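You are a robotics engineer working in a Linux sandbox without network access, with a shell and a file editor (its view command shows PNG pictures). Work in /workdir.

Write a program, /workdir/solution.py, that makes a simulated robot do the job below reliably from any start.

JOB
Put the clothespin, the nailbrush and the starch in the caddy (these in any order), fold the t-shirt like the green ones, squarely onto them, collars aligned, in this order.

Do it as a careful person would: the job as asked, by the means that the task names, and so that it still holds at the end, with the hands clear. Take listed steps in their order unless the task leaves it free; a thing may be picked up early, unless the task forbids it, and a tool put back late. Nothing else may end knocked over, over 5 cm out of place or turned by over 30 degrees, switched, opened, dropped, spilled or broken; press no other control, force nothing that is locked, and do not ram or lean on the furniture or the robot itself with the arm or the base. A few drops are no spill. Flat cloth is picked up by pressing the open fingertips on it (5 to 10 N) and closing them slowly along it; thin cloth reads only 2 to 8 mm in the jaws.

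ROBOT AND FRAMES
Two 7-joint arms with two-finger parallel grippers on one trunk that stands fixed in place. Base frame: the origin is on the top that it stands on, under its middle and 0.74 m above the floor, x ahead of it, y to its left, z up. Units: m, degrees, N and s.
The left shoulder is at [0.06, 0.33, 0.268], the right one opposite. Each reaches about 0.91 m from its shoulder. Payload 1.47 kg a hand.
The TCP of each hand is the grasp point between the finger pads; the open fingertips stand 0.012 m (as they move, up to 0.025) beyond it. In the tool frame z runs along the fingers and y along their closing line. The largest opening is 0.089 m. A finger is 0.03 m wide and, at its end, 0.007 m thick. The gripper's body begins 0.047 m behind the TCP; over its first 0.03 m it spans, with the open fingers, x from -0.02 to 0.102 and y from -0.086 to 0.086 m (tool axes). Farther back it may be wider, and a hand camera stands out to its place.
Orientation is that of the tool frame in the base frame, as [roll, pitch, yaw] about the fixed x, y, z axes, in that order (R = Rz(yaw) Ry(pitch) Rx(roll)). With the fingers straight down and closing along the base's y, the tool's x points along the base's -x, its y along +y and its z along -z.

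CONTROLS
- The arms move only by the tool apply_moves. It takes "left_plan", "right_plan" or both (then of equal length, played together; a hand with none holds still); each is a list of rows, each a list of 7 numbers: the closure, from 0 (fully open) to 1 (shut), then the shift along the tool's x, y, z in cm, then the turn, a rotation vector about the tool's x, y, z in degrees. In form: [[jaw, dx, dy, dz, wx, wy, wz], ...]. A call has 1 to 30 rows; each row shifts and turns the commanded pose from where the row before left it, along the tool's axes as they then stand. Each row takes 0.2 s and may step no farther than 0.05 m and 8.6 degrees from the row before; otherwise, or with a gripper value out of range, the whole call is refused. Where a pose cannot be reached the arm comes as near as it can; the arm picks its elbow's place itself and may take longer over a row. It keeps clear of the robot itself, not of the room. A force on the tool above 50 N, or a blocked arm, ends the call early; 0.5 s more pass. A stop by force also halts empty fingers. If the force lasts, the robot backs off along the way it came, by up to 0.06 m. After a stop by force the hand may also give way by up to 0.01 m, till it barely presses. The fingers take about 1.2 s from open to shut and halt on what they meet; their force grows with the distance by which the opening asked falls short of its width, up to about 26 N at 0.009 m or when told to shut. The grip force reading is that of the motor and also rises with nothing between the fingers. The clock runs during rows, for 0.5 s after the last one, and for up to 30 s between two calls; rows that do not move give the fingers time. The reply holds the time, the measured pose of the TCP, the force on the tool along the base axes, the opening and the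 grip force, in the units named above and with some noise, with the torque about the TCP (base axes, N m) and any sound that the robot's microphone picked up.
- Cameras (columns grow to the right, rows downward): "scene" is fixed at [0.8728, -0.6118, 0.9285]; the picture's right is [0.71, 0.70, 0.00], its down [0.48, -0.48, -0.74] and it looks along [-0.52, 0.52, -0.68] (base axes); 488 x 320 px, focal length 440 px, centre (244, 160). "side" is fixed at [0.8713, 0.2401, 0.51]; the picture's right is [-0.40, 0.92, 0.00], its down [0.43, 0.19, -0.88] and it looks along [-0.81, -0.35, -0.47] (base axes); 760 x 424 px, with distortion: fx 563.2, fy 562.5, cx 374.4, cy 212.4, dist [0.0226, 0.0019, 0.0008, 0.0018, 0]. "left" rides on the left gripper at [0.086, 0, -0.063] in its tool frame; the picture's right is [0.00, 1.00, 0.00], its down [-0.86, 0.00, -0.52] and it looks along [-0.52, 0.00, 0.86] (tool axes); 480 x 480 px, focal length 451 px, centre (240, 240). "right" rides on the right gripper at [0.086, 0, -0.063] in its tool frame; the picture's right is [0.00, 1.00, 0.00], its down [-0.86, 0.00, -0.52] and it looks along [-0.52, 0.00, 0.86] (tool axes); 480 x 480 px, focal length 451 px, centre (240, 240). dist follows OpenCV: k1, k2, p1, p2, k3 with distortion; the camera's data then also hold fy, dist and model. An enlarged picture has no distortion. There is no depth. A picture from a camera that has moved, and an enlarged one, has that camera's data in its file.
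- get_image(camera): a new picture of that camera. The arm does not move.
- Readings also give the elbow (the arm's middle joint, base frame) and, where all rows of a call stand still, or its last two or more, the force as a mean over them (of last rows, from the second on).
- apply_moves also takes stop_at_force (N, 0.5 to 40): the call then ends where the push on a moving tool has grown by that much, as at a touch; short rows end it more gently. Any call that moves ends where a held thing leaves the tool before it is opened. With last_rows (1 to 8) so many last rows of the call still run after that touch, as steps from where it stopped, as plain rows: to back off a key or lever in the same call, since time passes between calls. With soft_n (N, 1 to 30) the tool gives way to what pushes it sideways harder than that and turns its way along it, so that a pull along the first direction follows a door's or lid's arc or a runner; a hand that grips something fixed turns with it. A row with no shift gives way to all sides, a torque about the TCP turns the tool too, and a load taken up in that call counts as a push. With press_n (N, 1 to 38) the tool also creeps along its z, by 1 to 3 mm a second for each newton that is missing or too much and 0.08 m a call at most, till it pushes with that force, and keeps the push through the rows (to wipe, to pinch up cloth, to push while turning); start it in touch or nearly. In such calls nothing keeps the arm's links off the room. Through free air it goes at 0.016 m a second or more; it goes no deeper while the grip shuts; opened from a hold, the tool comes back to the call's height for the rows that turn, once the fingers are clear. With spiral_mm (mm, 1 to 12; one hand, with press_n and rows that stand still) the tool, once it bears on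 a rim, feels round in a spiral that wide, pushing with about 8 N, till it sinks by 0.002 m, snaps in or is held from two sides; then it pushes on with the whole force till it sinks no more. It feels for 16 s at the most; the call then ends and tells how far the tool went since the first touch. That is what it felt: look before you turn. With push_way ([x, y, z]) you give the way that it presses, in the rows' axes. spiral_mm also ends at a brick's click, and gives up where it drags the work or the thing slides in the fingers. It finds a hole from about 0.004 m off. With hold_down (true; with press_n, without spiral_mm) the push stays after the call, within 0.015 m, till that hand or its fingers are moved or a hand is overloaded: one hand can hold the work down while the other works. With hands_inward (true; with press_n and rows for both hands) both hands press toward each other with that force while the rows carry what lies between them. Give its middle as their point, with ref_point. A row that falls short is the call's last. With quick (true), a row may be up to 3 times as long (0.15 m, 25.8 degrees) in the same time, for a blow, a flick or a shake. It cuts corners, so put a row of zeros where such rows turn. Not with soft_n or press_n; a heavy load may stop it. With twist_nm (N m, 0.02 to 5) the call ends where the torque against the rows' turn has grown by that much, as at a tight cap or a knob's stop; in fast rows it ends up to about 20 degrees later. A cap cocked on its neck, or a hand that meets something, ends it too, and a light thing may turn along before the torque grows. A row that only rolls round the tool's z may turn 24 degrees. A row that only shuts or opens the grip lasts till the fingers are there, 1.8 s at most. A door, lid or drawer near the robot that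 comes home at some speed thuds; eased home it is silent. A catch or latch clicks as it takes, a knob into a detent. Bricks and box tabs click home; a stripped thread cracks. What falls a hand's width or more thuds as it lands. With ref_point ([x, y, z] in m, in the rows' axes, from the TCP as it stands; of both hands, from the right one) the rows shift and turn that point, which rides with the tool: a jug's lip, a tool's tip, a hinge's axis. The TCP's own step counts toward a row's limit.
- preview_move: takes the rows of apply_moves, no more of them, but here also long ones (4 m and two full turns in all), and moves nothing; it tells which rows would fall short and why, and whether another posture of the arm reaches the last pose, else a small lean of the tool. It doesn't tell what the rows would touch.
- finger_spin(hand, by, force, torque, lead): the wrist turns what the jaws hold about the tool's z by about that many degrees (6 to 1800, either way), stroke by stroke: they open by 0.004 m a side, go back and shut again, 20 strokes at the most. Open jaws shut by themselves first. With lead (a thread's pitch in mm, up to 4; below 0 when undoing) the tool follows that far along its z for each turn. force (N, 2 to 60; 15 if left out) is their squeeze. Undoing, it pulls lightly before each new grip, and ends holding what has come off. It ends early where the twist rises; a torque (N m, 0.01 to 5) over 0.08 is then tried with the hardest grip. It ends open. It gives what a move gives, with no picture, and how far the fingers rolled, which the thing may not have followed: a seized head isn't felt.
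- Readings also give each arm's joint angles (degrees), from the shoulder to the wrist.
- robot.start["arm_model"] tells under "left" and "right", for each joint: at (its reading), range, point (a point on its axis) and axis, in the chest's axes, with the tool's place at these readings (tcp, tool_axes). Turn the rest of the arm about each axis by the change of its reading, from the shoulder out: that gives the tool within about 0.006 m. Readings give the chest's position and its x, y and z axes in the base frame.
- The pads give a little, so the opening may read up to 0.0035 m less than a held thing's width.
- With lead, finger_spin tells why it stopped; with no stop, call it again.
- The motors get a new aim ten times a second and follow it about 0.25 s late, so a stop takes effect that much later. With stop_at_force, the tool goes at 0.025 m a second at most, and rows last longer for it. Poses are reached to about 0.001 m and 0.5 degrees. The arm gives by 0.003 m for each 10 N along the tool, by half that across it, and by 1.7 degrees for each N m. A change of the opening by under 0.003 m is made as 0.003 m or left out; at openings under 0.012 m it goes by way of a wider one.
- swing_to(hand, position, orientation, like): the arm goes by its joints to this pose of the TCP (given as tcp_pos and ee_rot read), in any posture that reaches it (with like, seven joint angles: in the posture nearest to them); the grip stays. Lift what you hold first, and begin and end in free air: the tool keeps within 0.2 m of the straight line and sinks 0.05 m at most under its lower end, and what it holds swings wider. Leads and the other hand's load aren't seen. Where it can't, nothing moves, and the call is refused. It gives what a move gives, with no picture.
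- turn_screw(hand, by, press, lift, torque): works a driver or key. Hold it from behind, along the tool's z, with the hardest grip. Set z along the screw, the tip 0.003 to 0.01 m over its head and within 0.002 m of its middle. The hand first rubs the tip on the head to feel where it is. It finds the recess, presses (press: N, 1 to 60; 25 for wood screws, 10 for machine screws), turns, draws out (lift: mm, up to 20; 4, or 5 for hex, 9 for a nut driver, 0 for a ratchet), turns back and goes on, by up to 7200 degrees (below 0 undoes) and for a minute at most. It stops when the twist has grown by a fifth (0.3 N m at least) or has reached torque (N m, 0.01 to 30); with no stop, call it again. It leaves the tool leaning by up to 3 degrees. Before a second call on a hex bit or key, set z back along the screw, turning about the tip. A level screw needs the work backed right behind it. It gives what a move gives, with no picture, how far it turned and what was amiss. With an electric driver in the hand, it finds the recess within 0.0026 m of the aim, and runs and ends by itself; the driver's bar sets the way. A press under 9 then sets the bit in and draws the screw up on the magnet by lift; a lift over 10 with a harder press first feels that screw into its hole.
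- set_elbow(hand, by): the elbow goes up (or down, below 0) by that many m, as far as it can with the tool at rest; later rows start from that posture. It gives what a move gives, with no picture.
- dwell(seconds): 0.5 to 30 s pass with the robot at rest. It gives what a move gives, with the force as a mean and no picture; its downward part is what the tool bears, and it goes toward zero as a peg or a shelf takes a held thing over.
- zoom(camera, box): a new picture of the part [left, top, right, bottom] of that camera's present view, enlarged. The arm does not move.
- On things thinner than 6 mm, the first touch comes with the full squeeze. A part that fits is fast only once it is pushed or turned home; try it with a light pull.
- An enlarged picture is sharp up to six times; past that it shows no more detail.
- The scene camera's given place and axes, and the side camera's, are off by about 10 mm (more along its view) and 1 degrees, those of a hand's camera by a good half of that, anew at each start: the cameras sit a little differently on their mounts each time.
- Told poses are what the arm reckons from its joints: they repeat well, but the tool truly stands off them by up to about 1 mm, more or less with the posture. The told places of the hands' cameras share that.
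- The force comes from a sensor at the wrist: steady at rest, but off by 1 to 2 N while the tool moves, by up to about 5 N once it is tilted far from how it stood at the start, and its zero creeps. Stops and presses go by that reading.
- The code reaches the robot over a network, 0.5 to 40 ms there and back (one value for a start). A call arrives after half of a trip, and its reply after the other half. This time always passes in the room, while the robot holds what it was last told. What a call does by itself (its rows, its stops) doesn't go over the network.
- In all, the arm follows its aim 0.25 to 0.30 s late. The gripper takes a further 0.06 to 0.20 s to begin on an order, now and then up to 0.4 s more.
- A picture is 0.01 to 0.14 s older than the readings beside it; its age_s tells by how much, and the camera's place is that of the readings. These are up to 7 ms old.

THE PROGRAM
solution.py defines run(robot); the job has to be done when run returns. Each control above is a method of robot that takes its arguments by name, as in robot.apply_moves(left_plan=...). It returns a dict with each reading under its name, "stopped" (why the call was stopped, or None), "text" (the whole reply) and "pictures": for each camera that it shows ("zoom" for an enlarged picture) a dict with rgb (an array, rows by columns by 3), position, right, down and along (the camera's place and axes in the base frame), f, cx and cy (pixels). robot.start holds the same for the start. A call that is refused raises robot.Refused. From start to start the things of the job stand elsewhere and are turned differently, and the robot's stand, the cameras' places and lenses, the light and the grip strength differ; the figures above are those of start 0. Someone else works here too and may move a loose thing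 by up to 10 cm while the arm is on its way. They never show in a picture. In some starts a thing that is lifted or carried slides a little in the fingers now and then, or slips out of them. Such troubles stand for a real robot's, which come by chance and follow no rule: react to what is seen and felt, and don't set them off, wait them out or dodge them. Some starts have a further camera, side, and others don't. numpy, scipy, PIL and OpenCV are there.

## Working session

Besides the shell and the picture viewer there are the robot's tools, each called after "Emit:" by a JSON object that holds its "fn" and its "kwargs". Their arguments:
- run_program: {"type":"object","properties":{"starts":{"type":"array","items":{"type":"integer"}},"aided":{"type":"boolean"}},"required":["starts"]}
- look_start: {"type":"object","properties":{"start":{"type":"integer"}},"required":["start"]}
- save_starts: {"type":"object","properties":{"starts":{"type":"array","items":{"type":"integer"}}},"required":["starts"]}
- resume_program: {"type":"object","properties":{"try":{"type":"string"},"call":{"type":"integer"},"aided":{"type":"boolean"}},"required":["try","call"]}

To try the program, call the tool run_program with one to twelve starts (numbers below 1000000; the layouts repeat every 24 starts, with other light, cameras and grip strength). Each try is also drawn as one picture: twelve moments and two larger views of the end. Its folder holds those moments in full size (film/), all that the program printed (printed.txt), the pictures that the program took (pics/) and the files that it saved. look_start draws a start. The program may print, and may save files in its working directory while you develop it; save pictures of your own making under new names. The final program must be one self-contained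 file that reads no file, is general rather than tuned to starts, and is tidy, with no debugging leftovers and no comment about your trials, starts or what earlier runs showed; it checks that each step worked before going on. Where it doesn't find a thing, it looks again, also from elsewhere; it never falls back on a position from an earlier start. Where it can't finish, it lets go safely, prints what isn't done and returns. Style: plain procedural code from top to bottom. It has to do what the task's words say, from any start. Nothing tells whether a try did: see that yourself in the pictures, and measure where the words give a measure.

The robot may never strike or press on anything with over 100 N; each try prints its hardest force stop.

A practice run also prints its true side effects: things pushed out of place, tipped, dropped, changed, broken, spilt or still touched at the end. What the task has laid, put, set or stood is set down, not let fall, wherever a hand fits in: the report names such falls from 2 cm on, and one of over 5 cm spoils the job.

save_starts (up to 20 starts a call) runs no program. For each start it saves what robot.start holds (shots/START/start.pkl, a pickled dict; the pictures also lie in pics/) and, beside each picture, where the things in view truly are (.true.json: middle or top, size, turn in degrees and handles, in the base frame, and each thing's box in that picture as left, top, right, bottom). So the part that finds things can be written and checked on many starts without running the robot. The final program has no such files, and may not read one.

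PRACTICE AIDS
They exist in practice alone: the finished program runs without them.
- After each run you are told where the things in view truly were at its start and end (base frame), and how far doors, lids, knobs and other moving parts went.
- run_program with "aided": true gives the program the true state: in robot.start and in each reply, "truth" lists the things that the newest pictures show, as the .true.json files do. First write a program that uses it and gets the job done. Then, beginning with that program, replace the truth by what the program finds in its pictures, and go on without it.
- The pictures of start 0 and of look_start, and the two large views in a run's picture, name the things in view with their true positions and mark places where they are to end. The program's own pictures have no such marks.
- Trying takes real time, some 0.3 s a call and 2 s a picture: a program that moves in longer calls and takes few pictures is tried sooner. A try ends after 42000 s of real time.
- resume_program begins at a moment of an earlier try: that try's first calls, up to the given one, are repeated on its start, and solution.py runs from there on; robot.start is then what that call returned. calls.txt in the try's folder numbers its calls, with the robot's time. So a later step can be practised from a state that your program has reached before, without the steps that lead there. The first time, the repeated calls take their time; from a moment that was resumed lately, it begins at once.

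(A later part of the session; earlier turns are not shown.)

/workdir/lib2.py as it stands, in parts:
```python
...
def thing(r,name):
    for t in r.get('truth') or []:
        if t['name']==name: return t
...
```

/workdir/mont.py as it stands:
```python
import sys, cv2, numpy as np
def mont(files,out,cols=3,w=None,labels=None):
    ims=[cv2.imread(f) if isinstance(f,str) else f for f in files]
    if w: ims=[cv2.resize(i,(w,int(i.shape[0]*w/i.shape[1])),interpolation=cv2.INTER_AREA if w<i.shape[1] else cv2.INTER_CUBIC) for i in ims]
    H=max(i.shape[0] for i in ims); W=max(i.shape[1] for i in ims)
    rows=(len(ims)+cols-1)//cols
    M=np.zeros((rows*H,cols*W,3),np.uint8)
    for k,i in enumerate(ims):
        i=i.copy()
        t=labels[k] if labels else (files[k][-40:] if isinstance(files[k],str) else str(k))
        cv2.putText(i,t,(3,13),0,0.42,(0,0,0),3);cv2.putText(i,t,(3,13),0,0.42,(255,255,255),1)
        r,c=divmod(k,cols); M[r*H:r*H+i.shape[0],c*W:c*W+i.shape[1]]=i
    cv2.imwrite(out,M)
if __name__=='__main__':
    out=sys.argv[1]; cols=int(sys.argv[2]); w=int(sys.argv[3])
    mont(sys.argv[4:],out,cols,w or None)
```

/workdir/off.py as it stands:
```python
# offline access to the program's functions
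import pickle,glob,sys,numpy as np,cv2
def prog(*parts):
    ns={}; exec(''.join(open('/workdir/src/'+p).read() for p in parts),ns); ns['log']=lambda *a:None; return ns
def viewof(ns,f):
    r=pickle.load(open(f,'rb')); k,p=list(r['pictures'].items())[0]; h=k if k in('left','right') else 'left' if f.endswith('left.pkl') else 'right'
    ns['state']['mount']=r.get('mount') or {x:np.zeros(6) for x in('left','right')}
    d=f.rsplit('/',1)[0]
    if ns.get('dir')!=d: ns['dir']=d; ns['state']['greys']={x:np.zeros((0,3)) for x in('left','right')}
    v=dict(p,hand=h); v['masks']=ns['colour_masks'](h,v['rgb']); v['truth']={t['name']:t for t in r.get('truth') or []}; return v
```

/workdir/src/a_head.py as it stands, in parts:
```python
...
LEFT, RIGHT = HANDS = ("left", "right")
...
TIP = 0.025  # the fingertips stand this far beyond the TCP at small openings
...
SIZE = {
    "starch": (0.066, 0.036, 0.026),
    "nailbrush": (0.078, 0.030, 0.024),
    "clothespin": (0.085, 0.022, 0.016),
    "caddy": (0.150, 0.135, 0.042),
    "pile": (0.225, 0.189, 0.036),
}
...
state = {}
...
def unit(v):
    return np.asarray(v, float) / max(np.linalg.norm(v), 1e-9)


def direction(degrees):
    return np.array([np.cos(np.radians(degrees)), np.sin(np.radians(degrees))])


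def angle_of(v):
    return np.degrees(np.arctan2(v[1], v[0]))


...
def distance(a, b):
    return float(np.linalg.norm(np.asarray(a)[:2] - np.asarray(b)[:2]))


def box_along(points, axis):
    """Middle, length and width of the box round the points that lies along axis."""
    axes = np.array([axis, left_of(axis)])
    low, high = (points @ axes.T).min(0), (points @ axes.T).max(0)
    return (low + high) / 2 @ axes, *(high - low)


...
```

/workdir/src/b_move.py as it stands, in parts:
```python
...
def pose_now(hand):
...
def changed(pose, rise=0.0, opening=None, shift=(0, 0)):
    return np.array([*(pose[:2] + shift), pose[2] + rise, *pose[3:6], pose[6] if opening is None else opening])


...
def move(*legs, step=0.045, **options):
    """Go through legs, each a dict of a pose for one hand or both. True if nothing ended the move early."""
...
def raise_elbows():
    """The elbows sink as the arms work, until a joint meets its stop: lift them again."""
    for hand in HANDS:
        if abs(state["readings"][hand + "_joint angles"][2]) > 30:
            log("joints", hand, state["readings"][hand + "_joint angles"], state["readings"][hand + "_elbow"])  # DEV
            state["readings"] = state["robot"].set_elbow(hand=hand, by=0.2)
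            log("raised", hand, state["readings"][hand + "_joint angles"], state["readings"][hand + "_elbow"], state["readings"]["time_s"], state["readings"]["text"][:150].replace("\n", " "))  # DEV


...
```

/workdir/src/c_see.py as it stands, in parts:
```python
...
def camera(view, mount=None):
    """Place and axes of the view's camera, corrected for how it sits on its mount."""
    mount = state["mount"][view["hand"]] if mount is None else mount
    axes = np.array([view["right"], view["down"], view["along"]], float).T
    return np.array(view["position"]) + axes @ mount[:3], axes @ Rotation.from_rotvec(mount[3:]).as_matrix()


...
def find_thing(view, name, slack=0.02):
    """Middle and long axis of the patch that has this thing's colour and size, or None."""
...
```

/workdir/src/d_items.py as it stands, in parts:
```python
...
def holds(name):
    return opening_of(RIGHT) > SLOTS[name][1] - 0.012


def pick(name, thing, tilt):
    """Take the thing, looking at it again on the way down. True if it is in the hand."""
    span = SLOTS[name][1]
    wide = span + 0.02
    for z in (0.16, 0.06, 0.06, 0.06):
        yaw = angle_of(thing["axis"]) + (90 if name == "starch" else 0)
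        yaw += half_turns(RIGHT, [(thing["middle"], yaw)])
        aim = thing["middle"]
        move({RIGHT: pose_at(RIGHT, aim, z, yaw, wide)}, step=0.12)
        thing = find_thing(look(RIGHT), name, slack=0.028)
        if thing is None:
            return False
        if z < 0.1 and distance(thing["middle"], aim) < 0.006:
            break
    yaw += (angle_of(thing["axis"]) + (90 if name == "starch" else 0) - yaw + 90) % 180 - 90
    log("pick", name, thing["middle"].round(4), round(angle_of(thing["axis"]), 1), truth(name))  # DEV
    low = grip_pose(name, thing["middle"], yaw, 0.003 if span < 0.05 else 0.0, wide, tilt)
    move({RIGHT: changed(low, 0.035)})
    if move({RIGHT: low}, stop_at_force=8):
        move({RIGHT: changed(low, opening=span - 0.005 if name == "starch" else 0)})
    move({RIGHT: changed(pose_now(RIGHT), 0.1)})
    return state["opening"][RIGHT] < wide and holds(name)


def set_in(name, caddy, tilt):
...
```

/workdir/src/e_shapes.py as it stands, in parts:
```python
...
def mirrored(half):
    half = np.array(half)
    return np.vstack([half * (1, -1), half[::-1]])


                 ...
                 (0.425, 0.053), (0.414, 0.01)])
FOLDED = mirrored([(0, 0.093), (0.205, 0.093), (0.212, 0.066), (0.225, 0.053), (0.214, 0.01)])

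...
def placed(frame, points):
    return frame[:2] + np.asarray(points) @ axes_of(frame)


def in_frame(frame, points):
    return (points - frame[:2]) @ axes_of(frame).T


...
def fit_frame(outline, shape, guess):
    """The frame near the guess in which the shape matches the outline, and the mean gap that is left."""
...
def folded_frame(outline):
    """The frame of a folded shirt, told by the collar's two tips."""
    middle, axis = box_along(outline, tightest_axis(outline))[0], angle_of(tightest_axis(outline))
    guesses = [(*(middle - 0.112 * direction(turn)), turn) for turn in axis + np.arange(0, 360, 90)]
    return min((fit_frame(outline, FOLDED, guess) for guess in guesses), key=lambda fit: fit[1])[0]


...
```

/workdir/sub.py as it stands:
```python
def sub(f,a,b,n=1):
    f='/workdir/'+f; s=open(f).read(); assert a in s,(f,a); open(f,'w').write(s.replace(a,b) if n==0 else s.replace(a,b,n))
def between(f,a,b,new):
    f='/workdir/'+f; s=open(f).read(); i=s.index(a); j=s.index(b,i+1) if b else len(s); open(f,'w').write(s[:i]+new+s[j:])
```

```bash
cd /workdir && ls runs/008_start0/*.pkl | xargs -n1 basename | tr '\n' ' '; cat > /tmp/tp.py <<'EOF'
import sys,re; sys.path.insert(0,'/workdir')
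from off import *
from mont import mont
ns=prog('a_head.py','b_move.py','c_see.py','e_shapes.py'); globals().update(ns)
T={0:(.167,.512,185),1:(.32,.457,172),2:(.205,.625,162),3:(.297,.272,203),8:(.282,.616,200),9:(.296,.349,150),13:(.291,.604,196),15:(.42,.524,186),17:(.228,.537,156),18:(.288,.494,162),19:(-.108,.431,236),21:(.336,.432,197)}
ims=[];N=[]
for n,t in T.items():
    for f in sorted(glob.glob(f'runs/008_start{n}/*_left.pkl')):
        v=viewof(ns,f)
        if abs(v['position'][2]-0.5)>0.02: continue
        p=find_thing(v,'pile',0.035)
        if not p or distance(p['middle'],v['position'])>0.04: continue
        o=p['outline']; a=angle_of(p['axis']); a=t[2]+(a-t[2]+90)%180-90; m,l,w=box_along(o,direction(a)); F=np.array([t[0],t[1],t[2]])
        q=in_frame(F,o); fr=folded_frame(o)
        print(n,'rect',round(a-t[2],1),in_frame(F,m).round(4),round(l,3),round(w,3),'box',q.min(0).round(3),q.max(0).round(3),'fit',round(fr[2]-t[2],1))
        if len(ims)<8 and '_survey' in f:
            c,ax=camera(v); G=placed(F,np.dstack(np.meshgrid(np.arange(-.15,.15,.001),np.arange(-.13,.13,.001),indexing='ij')).reshape(-1,2)); r=(np.c_[G,np.full(len(G),.038)]-c)@ax; px=np.float32(r[:,:2]/r[:,2:]*v['f']+239.5).reshape(300,260,2)
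            im=cv2.remap(v['rgb'],px,None,cv2.INTER_CUBIC)[...,::-1].copy(); cv2.rectangle(im,(130-94,150-114),(130+94,150+114),(255,0,255),1); ims.append(im); N.append(str(n))
mont(ims,'view/a.png',4,None,N)
EOF
python3 /tmp/tp.py
```

```text
01_survey_left.pkl 02_survey_right.pkl 03_survey_left.pkl 04_survey_right.pkl 05_survey_left.pkl 06_survey_right.pkl 07_survey_left.pkl 08_survey_right.pkl 09_survey_left.pkl 10_survey_right.pkl 11_survey_left.pkl 12_items_right.pkl 13_items_right.pkl 14_items_right.pkl 15_items_right.pkl 16_items_right.pkl 17_items_right.pkl 18_items_right.pkl 19_items_right.pkl 20_items_right.pkl 21_items_right.pkl 22_items_right.pkl 23_items_right.pkl 24_items_right.pkl 25_room_right.pkl 26_heap_left.pkl 27_heap_left.pkl 28_heap_right.pkl 29_heap_right.pkl 0 rect 0.5 [-0.0009 -0.0036] 0.218 0.184 box [-0.11  -0.095] [0.109 0.089] fit 3.6
0 rect 0.0 [-0.0011 -0.001 ] 0.217 0.183 box [-0.11  -0.093] [0.108 0.091] fit -4.3
1 rect 0.5 [-0.0022 -0.0037] 0.217 0.182 box [-0.11  -0.094] [0.106 0.088] fit -4.1
1 rect 0.9 [-0.0018 -0.0025] 0.216 0.182 box [-0.11  -0.092] [0.107 0.09 ] fit 5.3
2 rect 0.5 [-0.0007 -0.0008] 0.217 0.183 box [-0.109 -0.092] [0.108 0.091] fit -3.9
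2 rect 1.1 [-0.0009 -0.0023] 0.217 0.183 box [-0.109 -0.092] [0.109 0.091] fit 4.7
3 rect -0.0 [-0.0007 -0.0021] 0.219 0.185 box [-0.11  -0.095] [0.109 0.09 ] fit 2.9
3 rect -0.4 [-0.0022 -0.0028] 0.218 0.184 box [-0.112 -0.095] [0.107 0.088] fit -4.0
8 rect 0.0 [-0.0033 -0.0012] 0.216 0.181 box [-0.111 -0.092] [0.105 0.09 ] fit -3.1
8 rect 0.5 [-0.003  -0.0009] 0.217 0.182 box [-0.111 -0.091] [0.106 0.091] fit 4.6
9 rect -0.4 [ 0.     -0.0001] 0.216 0.183 box [-0.109 -0.092] [0.108 0.091] fit 4.6
9 rect 0.6 [-0.0022 -0.0014] 0.217 0.183 box [-0.111 -0.092] [0.107 0.091] fit 4.2
13 rect 1.1 [-0.0027 -0.0015] 0.22 0.185 box [-0.112 -0.093] [0.108 0.092] fit 3.4
13 rect 0.7 [-0.0029 -0.0034] 0.219 0.184 box [-0.112 -0.095] [0.107 0.09 ] fit 3.6
15 rect 0.1 [-0.002  -0.0006] 0.218 0.184 box [-0.111 -0.092] [0.107 0.091] fit 3.7
15 rect 0.1 [-0.001  -0.0008] 0.218 0.184 box [-0.11  -0.092] [0.108 0.091] fit 3.5
17 rect 0.9 [-0.0012 -0.0033] 0.218 0.184 box [-0.11  -0.094] [0.109 0.09 ] fit -3.8
17 rect 1.1 [-0.0023 -0.0031] 0.218 0.183 box [-0.111 -0.093] [0.108 0.09 ] fit 4.4
18 rect 0.5 [-0.0022 -0.0014] 0.219 0.184 box [-0.111 -0.093] [0.108 0.091] fit -3.2
18 rect 0.9 [-0.0007 -0.0022] 0.219 0.184 box [-0.11  -0.093] [0.11  0.091] fit 3.8
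19 rect 0.5 [-0.0008 -0.002 ] 0.216 0.183 box [-0.109 -0.093] [0.108 0.09 ] fit -4.2
21 rect -0.1 [-0.001  -0.0006] 0.217 0.183 box [-0.109 -0.092] [0.107 0.091] fit -4.8
21 rect -0.0 [-0.0016 -0.0016] 0.216 0.182 box [-0.11  -0.093] [0.107 0.089] fit -4.9
```

View /workdir/view/a.png

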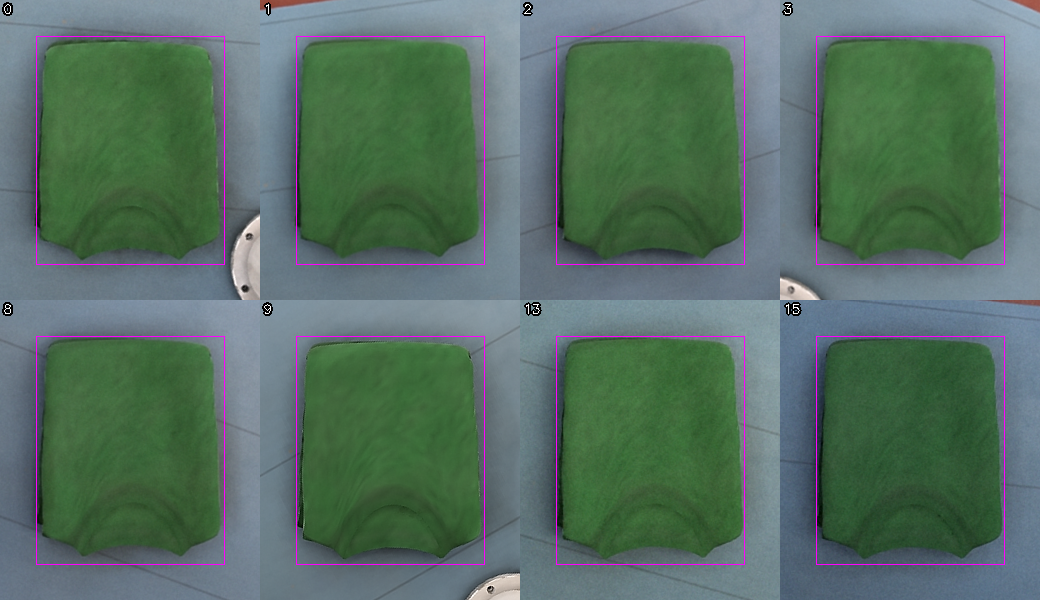

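```bash
cd /workdir && python3 - <<'EOF'
from sub import *
sub('src/a_head.py','"pile": (0.225, 0.189, 0.036)','"pile": (0.218, 0.184, 0.038)')
f='src/e_shapes.py'
sub(f,'FOLDED = mirrored([(0, 0.093), (0.205, 0.093), (0.212, 0.066), (0.225, 0.053), (0.214, 0.01)])','FOLDED = mirrored([(0, 0.084), (0.198, 0.092), (0.208, 0.06), (0.218, 0.05), (0.208, 0.01)])')
sub(f,'''0.112 * direction(turn)), turn) for turn in axis + np.arange(0, 360, 90)]
    return min((fit_frame(outline, FOLDED, guess) for guess in guesses), key=lambda fit: fit[1])[0]''','''0.109 * direction(turn)), turn) for turn in axis + np.arange(0, 360, 90)]
    return np.array(min(guesses, key=lambda guess: fit_frame(outline, FOLDED, guess)[1]))''')
f='src/d_items.py'
sub(f,'''def pick(name, thing, tilt):''','''def nudge(name, middle):
    """Draw a thing that leaves no room for the fingers away from the caddy, with the fingertips on its top."""
    top = changed(pose_now(RIGHT), opening=0)
    top[:3] = *middle, SIZE[name][2] + TIP
    move({RIGHT: changed(pose_now(RIGHT), 0.04)}, {RIGHT: changed(top, 0.06)})
    move({RIGHT: changed(top, 0.01)})
    move({RIGHT: changed(top, -0.006)}, stop_at_force=3)
    move({RIGHT: changed(pose_now(RIGHT), shift=0.03 * unit(middle - state["caddy"]["middle"]))}, step=0.008, press_n=3)


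def pick(name, thing, tilt):''')
sub(f,'''else 0)})
    move({RIGHT: changed(pose_now(RIGHT), 0.1)})
    return state["opening"][RIGHT] < wide and holds(name)''','''else 0)})
    else:
        nudge(name, thing["middle"])
    move({RIGHT: changed(pose_now(RIGHT), 0.1)})
    return state["opening"][RIGHT] < wide and holds(name)''')
sub('src/b_move.py','[2]) > 30:','[2]) > 32:')
EOF
python3 /tmp/tp.py | awk '{print $NF}' | tr '\n' ' '; ./b.sh q0.py x008.py;  python3 m8.py 0 26 | cut -c1-200; python3 -c "
for k,l in enumerate([20,2,12,0,15,17,9,22,11,4,21,23]): print(24*(12+k)+l,end=', ')"
```

```text
0.5 0.0 0.5 0.9 0.5 1.1 -0.0 -0.4 0.0 0.5 -0.4 0.6 1.1 0.7 0.1 0.1 0.9 1.1 0.5 0.9 0.5 -0.1 -0.0 0
  WARN items elbow right (array([-0.14, -0.38,  0.49]), array([ 0.22, -0.21,  0.23]))
  WARN side1 arms base grip (np.float64(0.03), ([0.31, 0.34, 0.14], [0.09, 0.18, 0.14]))
  WARN cross arms hand hand (np.float64(0.027), ([0.14, 0.12, 0.15], [0.19, -0.03, 0.15]))
26
308, 314, 348, 360, 399, 425, 441, 478, 491, 508, 549, 575, 
```

Emit:
{"fn": "run_program", "kwargs": {"starts": [308,314,348,360,399,425,441,478,491,508,549,575], "aided": true}}

```text
start 308: the program ran to its end; ended at 257 s after 184 calls; force stops 0; side effects: none; picture: runs/009_start308/film.png
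truly, at the start (base frame, m): clothespin middle [0.528, -0.174, 0.008], turned 64.0 degrees; line caddy top [0.285, -0.185, 0.004], turned 90.0 degrees; nailbrush middle [0.475, -0.047, 0.012], turned 86.0 degrees; starch middle [0.421, -0.247, 0.013], turned 115.0 degrees; yellow t-shirt middle [0.396, 0.157, 0.024], its own corners (two of the hem, then the upper outer ends) [[0.397, 0.126, 0.001], [0.413, 0.145, 0.001], [0.384, 0.21, 0.001], [0.471, 0.124, 0.007]], the middle of its top edge [0.337, 0.17, 0.01], 23% lying open; caddy middle [0.285, -0.185, 0.021], turned 90.0 degrees
truly, at the end (base frame, m): clothespin middle [0.263, -0.155, 0.012], turned 0.0 degrees; line caddy top [0.286, -0.183, 0.004], turned 89.0 degrees; nailbrush middle [0.259, -0.209, 0.016], turned -1.0 degrees; starch middle [0.333, -0.182, 0.017], turned 89.0 degrees; yellow t-shirt middle [0.345, 0.546, 0.044], its own corners (two of the hem, then the upper outer ends) [[0.385, 0.596, 0.06], [0.416, 0.651, 0.043], [0.323, 0.495, 0.005], [0.32, 0.487, 0.014]], the middle of its top edge [0.343, 0.421, 0.002], 34% lying open; folded green t-shirt middle [0.381, 0.601, 0.031], turned 66.0 degrees; folded green t-shirt middle [0.387, 0.603, 0.01], turned 64.0 degrees

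start 314: the program ran to its end; ended at 223 s after 143 calls; force stops 0; side effects: line caddy was pushed out of place; picture: runs/009_start314/film.png
truly, at the start (base frame, m): clothespin middle [0.465, -0.27, 0.008], turned 5.0 degrees; line caddy top [0.235, -0.135, 0.004], turned 90.0 degrees; nailbrush middle [0.478, -0.022, 0.012], turned 92.0 degrees; starch middle [0.392, -0.142, 0.013], turned 116.0 degrees; yellow t-shirt middle [0.313, 0.217, 0.024], its own corners (two of the hem, then the upper outer ends) [[0.332, 0.193, 0.001], [0.334, 0.218, 0.001], [0.273, 0.253, 0.001], [0.394, 0.234, 0.007]], the middle of its top edge [0.258, 0.193, 0.01], 24% lying open; caddy middle [0.235, -0.135, 0.021], turned 90.0 degrees
truly, at the end (base frame, m): clothespin middle [0.203, -0.226, 0.012], turned 0.0 degrees; line caddy top [0.222, -0.254, 0.004], turned 90.0 degrees; nailbrush middle [0.197, -0.28, 0.016], turned 0.0 degrees; starch middle [0.272, -0.254, 0.017], turned 91.0 degrees; yellow t-shirt middle [0.238, -0.032, 0.009], its own corners (two of the hem, then the upper outer ends) [[0.329, -0.003, 0.01], [0.147, 0.136, 0.003], [0.424, 0.09, 0.007], [0.184, -0.186, 0.005]], the middle of its top edge [0.351, -0.144, 0.013], 53% lying open; caddy middle [0.222, -0.254, 0.021], turned 90.0 degrees

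start 348: the program ran to its end; ended at 213 s after 143 calls; force stops 0; side effects: none; picture: runs/009_start348/film.png
truly, at the start (base frame, m): clothespin middle [0.377, -0.276, 0.008], turned -8.0 degrees; line caddy top [0.235, -0.235, 0.004], turned 90.0 degrees; nailbrush middle [0.384, -0.117, 0.012], turned 10.0 degrees; starch middle [0.486, -0.223, 0.013], turned 167.0 degrees; yellow t-shirt middle [0.241, 0.054, 0.024], its own corners (two of the hem, then the upper outer ends) [[0.253, 0.026, 0.001], [0.262, 0.05, 0.001], [0.21, 0.099, 0.001], [0.324, 0.052, 0.007]], the middle of its top edge [0.181, 0.045, 0.01], 23% lying open; caddy middle [0.235, -0.235, 0.021], turned 90.0 degrees
truly, at the end (base frame, m): clothespin middle [0.2, -0.229, 0.012], turned 1.0 degrees; line caddy top [0.222, -0.258, 0.004], turned 90.0 degrees; nailbrush middle [0.196, -0.283, 0.016], turned 0.0 degrees; starch middle [0.267, -0.257, 0.017], turned 91.0 degrees; yellow t-shirt middle [0.233, -0.046, 0.011], its own corners (two of the hem, then the upper outer ends) [[0.354, 0.005, 0.009], [0.154, 0.153, 0.002], [0.404, 0.034, 0.001], [0.153, -0.142, 0.012]], the middle of its top edge [0.286, -0.173, 0.017], 46% lying open; caddy middle [0.222, -0.258, 0.021], turned 90.0 degrees

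start 360: the program ran to its end; ended at 260 s after 168 calls; force stops 0; side effects: none; picture: runs/009_start360/film.png
truly, at the start (base frame, m): clothespin middle [0.404, 0.022, 0.008], turned 105.0 degrees; line caddy top [0.185, -0.185, 0.004], turned 90.0 degrees; nailbrush middle [0.392, -0.254, 0.012], turned -92.0 degrees; starch middle [0.319, -0.129, 0.013], turned -165.0 degrees; yellow t-shirt middle [0.254, 0.124, 0.024], its own corners (two of the hem, then the upper outer ends) [[0.257, 0.093, 0.001], [0.272, 0.113, 0.001], [0.239, 0.176, 0.001], [0.332, 0.096, 0.007]], the middle of its top edge [0.194, 0.133, 0.01], 23% lying open; caddy middle [0.185, -0.185, 0.021], turned 90.0 degrees
truly, at the end (base frame, m): clothespin middle [0.169, -0.156, 0.012], turned 1.0 degrees; line caddy top [0.187, -0.184, 0.004], turned 90.0 degrees; nailbrush middle [0.166, -0.21, 0.016], turned -180.0 degrees; starch middle [0.238, -0.182, 0.017], turned 91.0 degrees; yellow t-shirt middle [0.178, 0.507, 0.06], its own corners (two of the hem, then the upper outer ends) [[0.12, 0.428, 0.045], [0.123, 0.553, 0.055], [0.084, 0.567, 0.043], [0.171, 0.435, 0.049]], the middle of its top edge [0.098, 0.488, 0.044], 28% lying open; folded green t-shirt middle [0.167, 0.512, 0.031], turned 95.0 degrees; folded green t-shirt middle [0.165, 0.518, 0.01], turned 92.0 degrees

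start 399: the program ran to its end; ended at 314 s after 203 calls; force stops 0; side effects: none; picture: runs/009_start399/film.png
truly, at the start (base frame, m): clothespin middle [0.442, -0.28, 0.008], turned -170.0 degrees; line caddy top [0.348, -0.127, 0.004], turned -47.0 degrees; nailbrush middle [0.528, -0.104, 0.012], turned 101.0 degrees; starch middle [0.54, -0.282, 0.013], turned -92.0 degrees; yellow t-shirt middle [0.301, 0.176, 0.024], its own corners (two of the hem, then the upper outer ends) [[0.31, 0.147, 0.001], [0.321, 0.17, 0.001], [0.275, 0.224, 0.001], [0.383, 0.165, 0.007]], the middle of its top edge [0.241, 0.173, 0.01], 23% lying open; caddy middle [0.348, -0.127, 0.021], turned -47.0 degrees
truly, at the end (base frame, m): clothespin middle [0.309, -0.127, 0.012], turned -135.0 degrees; line caddy top [0.349, -0.127, 0.004], turned -47.0 degrees; nailbrush middle [0.344, -0.168, 0.016], turned 43.0 degrees; starch middle [0.383, -0.096, 0.017], turned -47.0 degrees; yellow t-shirt middle [0.476, 0.515, 0.048], its own corners (two of the hem, then the upper outer ends) [[0.456, 0.382, 0.013], [0.403, 0.486, 0.045], [0.451, 0.471, 0.055], [0.465, 0.514, 0.05]], the middle of its top edge [0.348, 0.52, 0.043], 29% lying open; folded green t-shirt middle [0.403, 0.537, 0.031], turned 111.0 degrees; folded green t-shirt middle [0.411, 0.533, 0.01], turned 99.0 degrees

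start 425: the simulator could not run this start; take another

start 441: the program ran to its end; ended at 280 s after 174 calls; force stops 0; side effects: none; picture: runs/009_start441/film.png
truly, at the start (base frame, m): clothespin middle [0.41, -0.327, 0.008], turned -116.0 degrees; line caddy top [0.235, -0.335, 0.004], turned 90.0 degrees; nailbrush middle [0.375, -0.222, 0.012], turned -82.0 degrees; starch middle [0.324, -0.458, 0.013], turned 91.0 degrees; yellow t-shirt middle [0.299, -0.031, 0.024], its own corners (two of the hem, then the upper outer ends) [[0.294, -0.061, 0.001], [0.314, -0.045, 0.001], [0.297, 0.024, 0.001], [0.367, -0.077, 0.007]], the middle of its top edge [0.243, -0.007, 0.01], 23% lying open
truly, at the end (base frame, m): clothespin middle [0.211, -0.308, 0.012], turned -179.0 degrees; line caddy top [0.234, -0.336, 0.004], turned 90.0 degrees; nailbrush middle [0.21, -0.36, 0.016], turned -180.0 degrees; starch middle [0.281, -0.335, 0.017], turned 90.0 degrees; yellow t-shirt middle [0.305, -0.022, 0.007], its own corners (two of the hem, then the upper outer ends) [[0.078, -0.073, 0.011], [0.085, 0.009, 0.013], [0.415, -0.062, 0.016], [0.409, -0.011, 0.015]], the middle of its top edge [0.497, 0.002, 0.002], 54% lying open; caddy middle [0.234, -0.336, 0.021], turned 90.0 degrees; folded green t-shirt middle [0.296, 0.349, 0.031], turned 60.0 degrees

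start 478: the program ran to its end; ended at 203 s after 148 calls; force stops 1, the hardest at 50 N; side effects: line caddy tipped; line caddy was pushed out of place; picture: runs/009_start478/film.png
truly, at the start (base frame, m): clothespin middle [0.464, -0.041, 0.008], turned 76.0 degrees; line caddy top [0.235, -0.185, 0.004], turned 90.0 degrees; nailbrush middle [0.393, -0.077, 0.012], turned 104.0 degrees; starch middle [0.357, -0.236, 0.013], turned 89.0 degrees; yellow t-shirt middle [0.263, 0.177, 0.024], its own corners (two of the hem, then the upper outer ends) [[0.276, 0.15, 0.001], [0.283, 0.173, 0.001], [0.231, 0.222, 0.001], [0.345, 0.176, 0.007]], the middle of its top edge [0.203, 0.167, 0.01], 23% lying open; caddy middle [0.235, -0.185, 0.021], turned 90.0 degrees
truly, at the end (base frame, m):

start 491: the program ran to its end; ended at 259 s after 172 calls; force stops 0; side effects: none; picture: runs/009_start491/film.png
truly, at the start (base frame, m): clothespin middle [0.498, -0.208, 0.008], turned 140.0 degrees; line caddy top [0.337, -0.231, 0.004], turned 13.0 degrees; nailbrush middle [0.335, -0.007, 0.012], turned -102.0 degrees; starch middle [0.472, -0.049, 0.013], turned -101.0 degrees; yellow t-shirt middle [0.292, 0.266, 0.024], its own corners (two of the hem, then the upper outer ends) [[0.298, 0.236, 0.001], [0.311, 0.258, 0.001], [0.271, 0.316, 0.001], [0.372, 0.246, 0.007]], the middle of its top edge [0.232, 0.269, 0.01], 24% lying open; caddy middle [0.337, -0.231, 0.021], turned 13.0 degrees
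truly, at the end (base frame, m): clothespin middle [0.31, -0.259, 0.012], turned -76.0 degrees; line caddy top [0.335, -0.231, 0.004], turned 13.0 degrees; nailbrush middle [0.366, -0.253, 0.016], turned -76.0 degrees; starch middle [0.322, -0.186, 0.017], turned 13.0 degrees; yellow t-shirt middle [0.331, 0.619, 0.061], its own corners (two of the hem, then the upper outer ends) [[0.254, 0.61, 0.043], [0.308, 0.709, 0.054], [0.265, 0.751, 0.019], [0.326, 0.625, 0.066]], the middle of its top edge [0.287, 0.661, 0.043], 28% lying open; folded green t-shirt middle [0.323, 0.623, 0.031], turned 58.0 degrees; folded green t-shirt middle [0.331, 0.625, 0.01], turned 55.0 degrees

start 508: the program ran to its end; ended at 285 s after 187 calls; force stops 0; side effects: none; picture: runs/009_start508/film.png
truly, at the start (base frame, m): clothespin middle [0.4, -0.13, 0.008], turned -121.0 degrees; line caddy top [0.235, -0.135, 0.004], turned 90.0 degrees; nailbrush middle [0.441, -0.25, 0.012], turned -106.0 degrees; starch middle [0.39, -0.031, 0.013], turned -115.0 degrees; yellow t-shirt middle [0.259, 0.208, 0.024], its own corners (two of the hem, then the upper outer ends) [[0.276, 0.183, 0.001], [0.279, 0.208, 0.001], [0.22, 0.246, 0.001], [0.34, 0.221, 0.007]], the middle of its top edge [0.202, 0.186, 0.01], 24% lying open; caddy middle [0.235, -0.135, 0.021], turned 90.0 degrees
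truly, at the end (base frame, m): clothespin middle [0.213, -0.106, 0.012], turned 179.0 degrees; line caddy top [0.234, -0.137, 0.004], turned 90.0 degrees; nailbrush middle [0.209, -0.161, 0.016], turned 179.0 degrees; starch middle [0.283, -0.136, 0.017], turned -91.0 degrees; yellow t-shirt middle [0.204, 0.448, 0.044], its own corners (two of the hem, then the upper outer ends) [[0.326, 0.515, 0.057], [0.178, 0.481, 0.043], [0.362, 0.449, 0.006], [0.161, 0.41, 0.044]], the middle of its top edge [0.209, 0.311, 0.002], 33% lying open; folded green t-shirt middle [0.193, 0.526, 0.031], turned 81.0 degrees; folded green t-shirt middle [0.196, 0.539, 0.01], turned 78.0 degrees

start 549: the simulator could not run this start; take another

start 575: the program ran to its end; ended at 291 s after 190 calls; force stops 0; side effects: line tee is still touched; picture: runs/009_start575/film.png
truly, at the start (base frame, m): clothespin middle [0.462, -0.244, 0.008], turned 84.0 degrees; line caddy top [0.235, -0.235, 0.004], turned 90.0 degrees; nailbrush middle [0.348, -0.101, 0.012], turned 86.0 degrees; starch middle [0.4, -0.344, 0.013], turned -110.0 degrees; yellow t-shirt middle [0.295, 0.146, 0.024], its own corners (two of the hem, then the upper outer ends) [[0.295, 0.115, 0.001], [0.312, 0.134, 0.001], [0.285, 0.199, 0.001], [0.37, 0.11, 0.007]], the middle of its top edge [0.237, 0.161, 0.01], 23% lying open; caddy middle [0.235, -0.235, 0.021], turned 90.0 degrees
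truly, at the end (base frame, m): clothespin middle [0.205, -0.228, 0.012], turned 0.0 degrees; line caddy top [0.221, -0.257, 0.004], turned 90.0 degrees; nailbrush middle [0.198, -0.283, 0.016], turned 0.0 degrees; starch middle [0.272, -0.256, 0.017], turned -89.0 degrees; yellow t-shirt middle [0.294, 0.159, 0.133], its own corners (two of the hem, then the upper outer ends) [[0.287, 0.175, 0.29], [0.326, 0.228, 0.205], [0.312, 0.151, 0.022], [0.277, 0.076, 0.058]], the middle of its top edge [0.36, 0.111, 0.004], 14% lying open; caddy middle [0.221, -0.257, 0.021], turned 90.0 degrees; folded green t-shirt middle [0.268, 0.507, 0.031], turned 93.0 degrees; folded green t-shirt middle [0.267, 0.514, 0.01], turned 91.0 degrees
```

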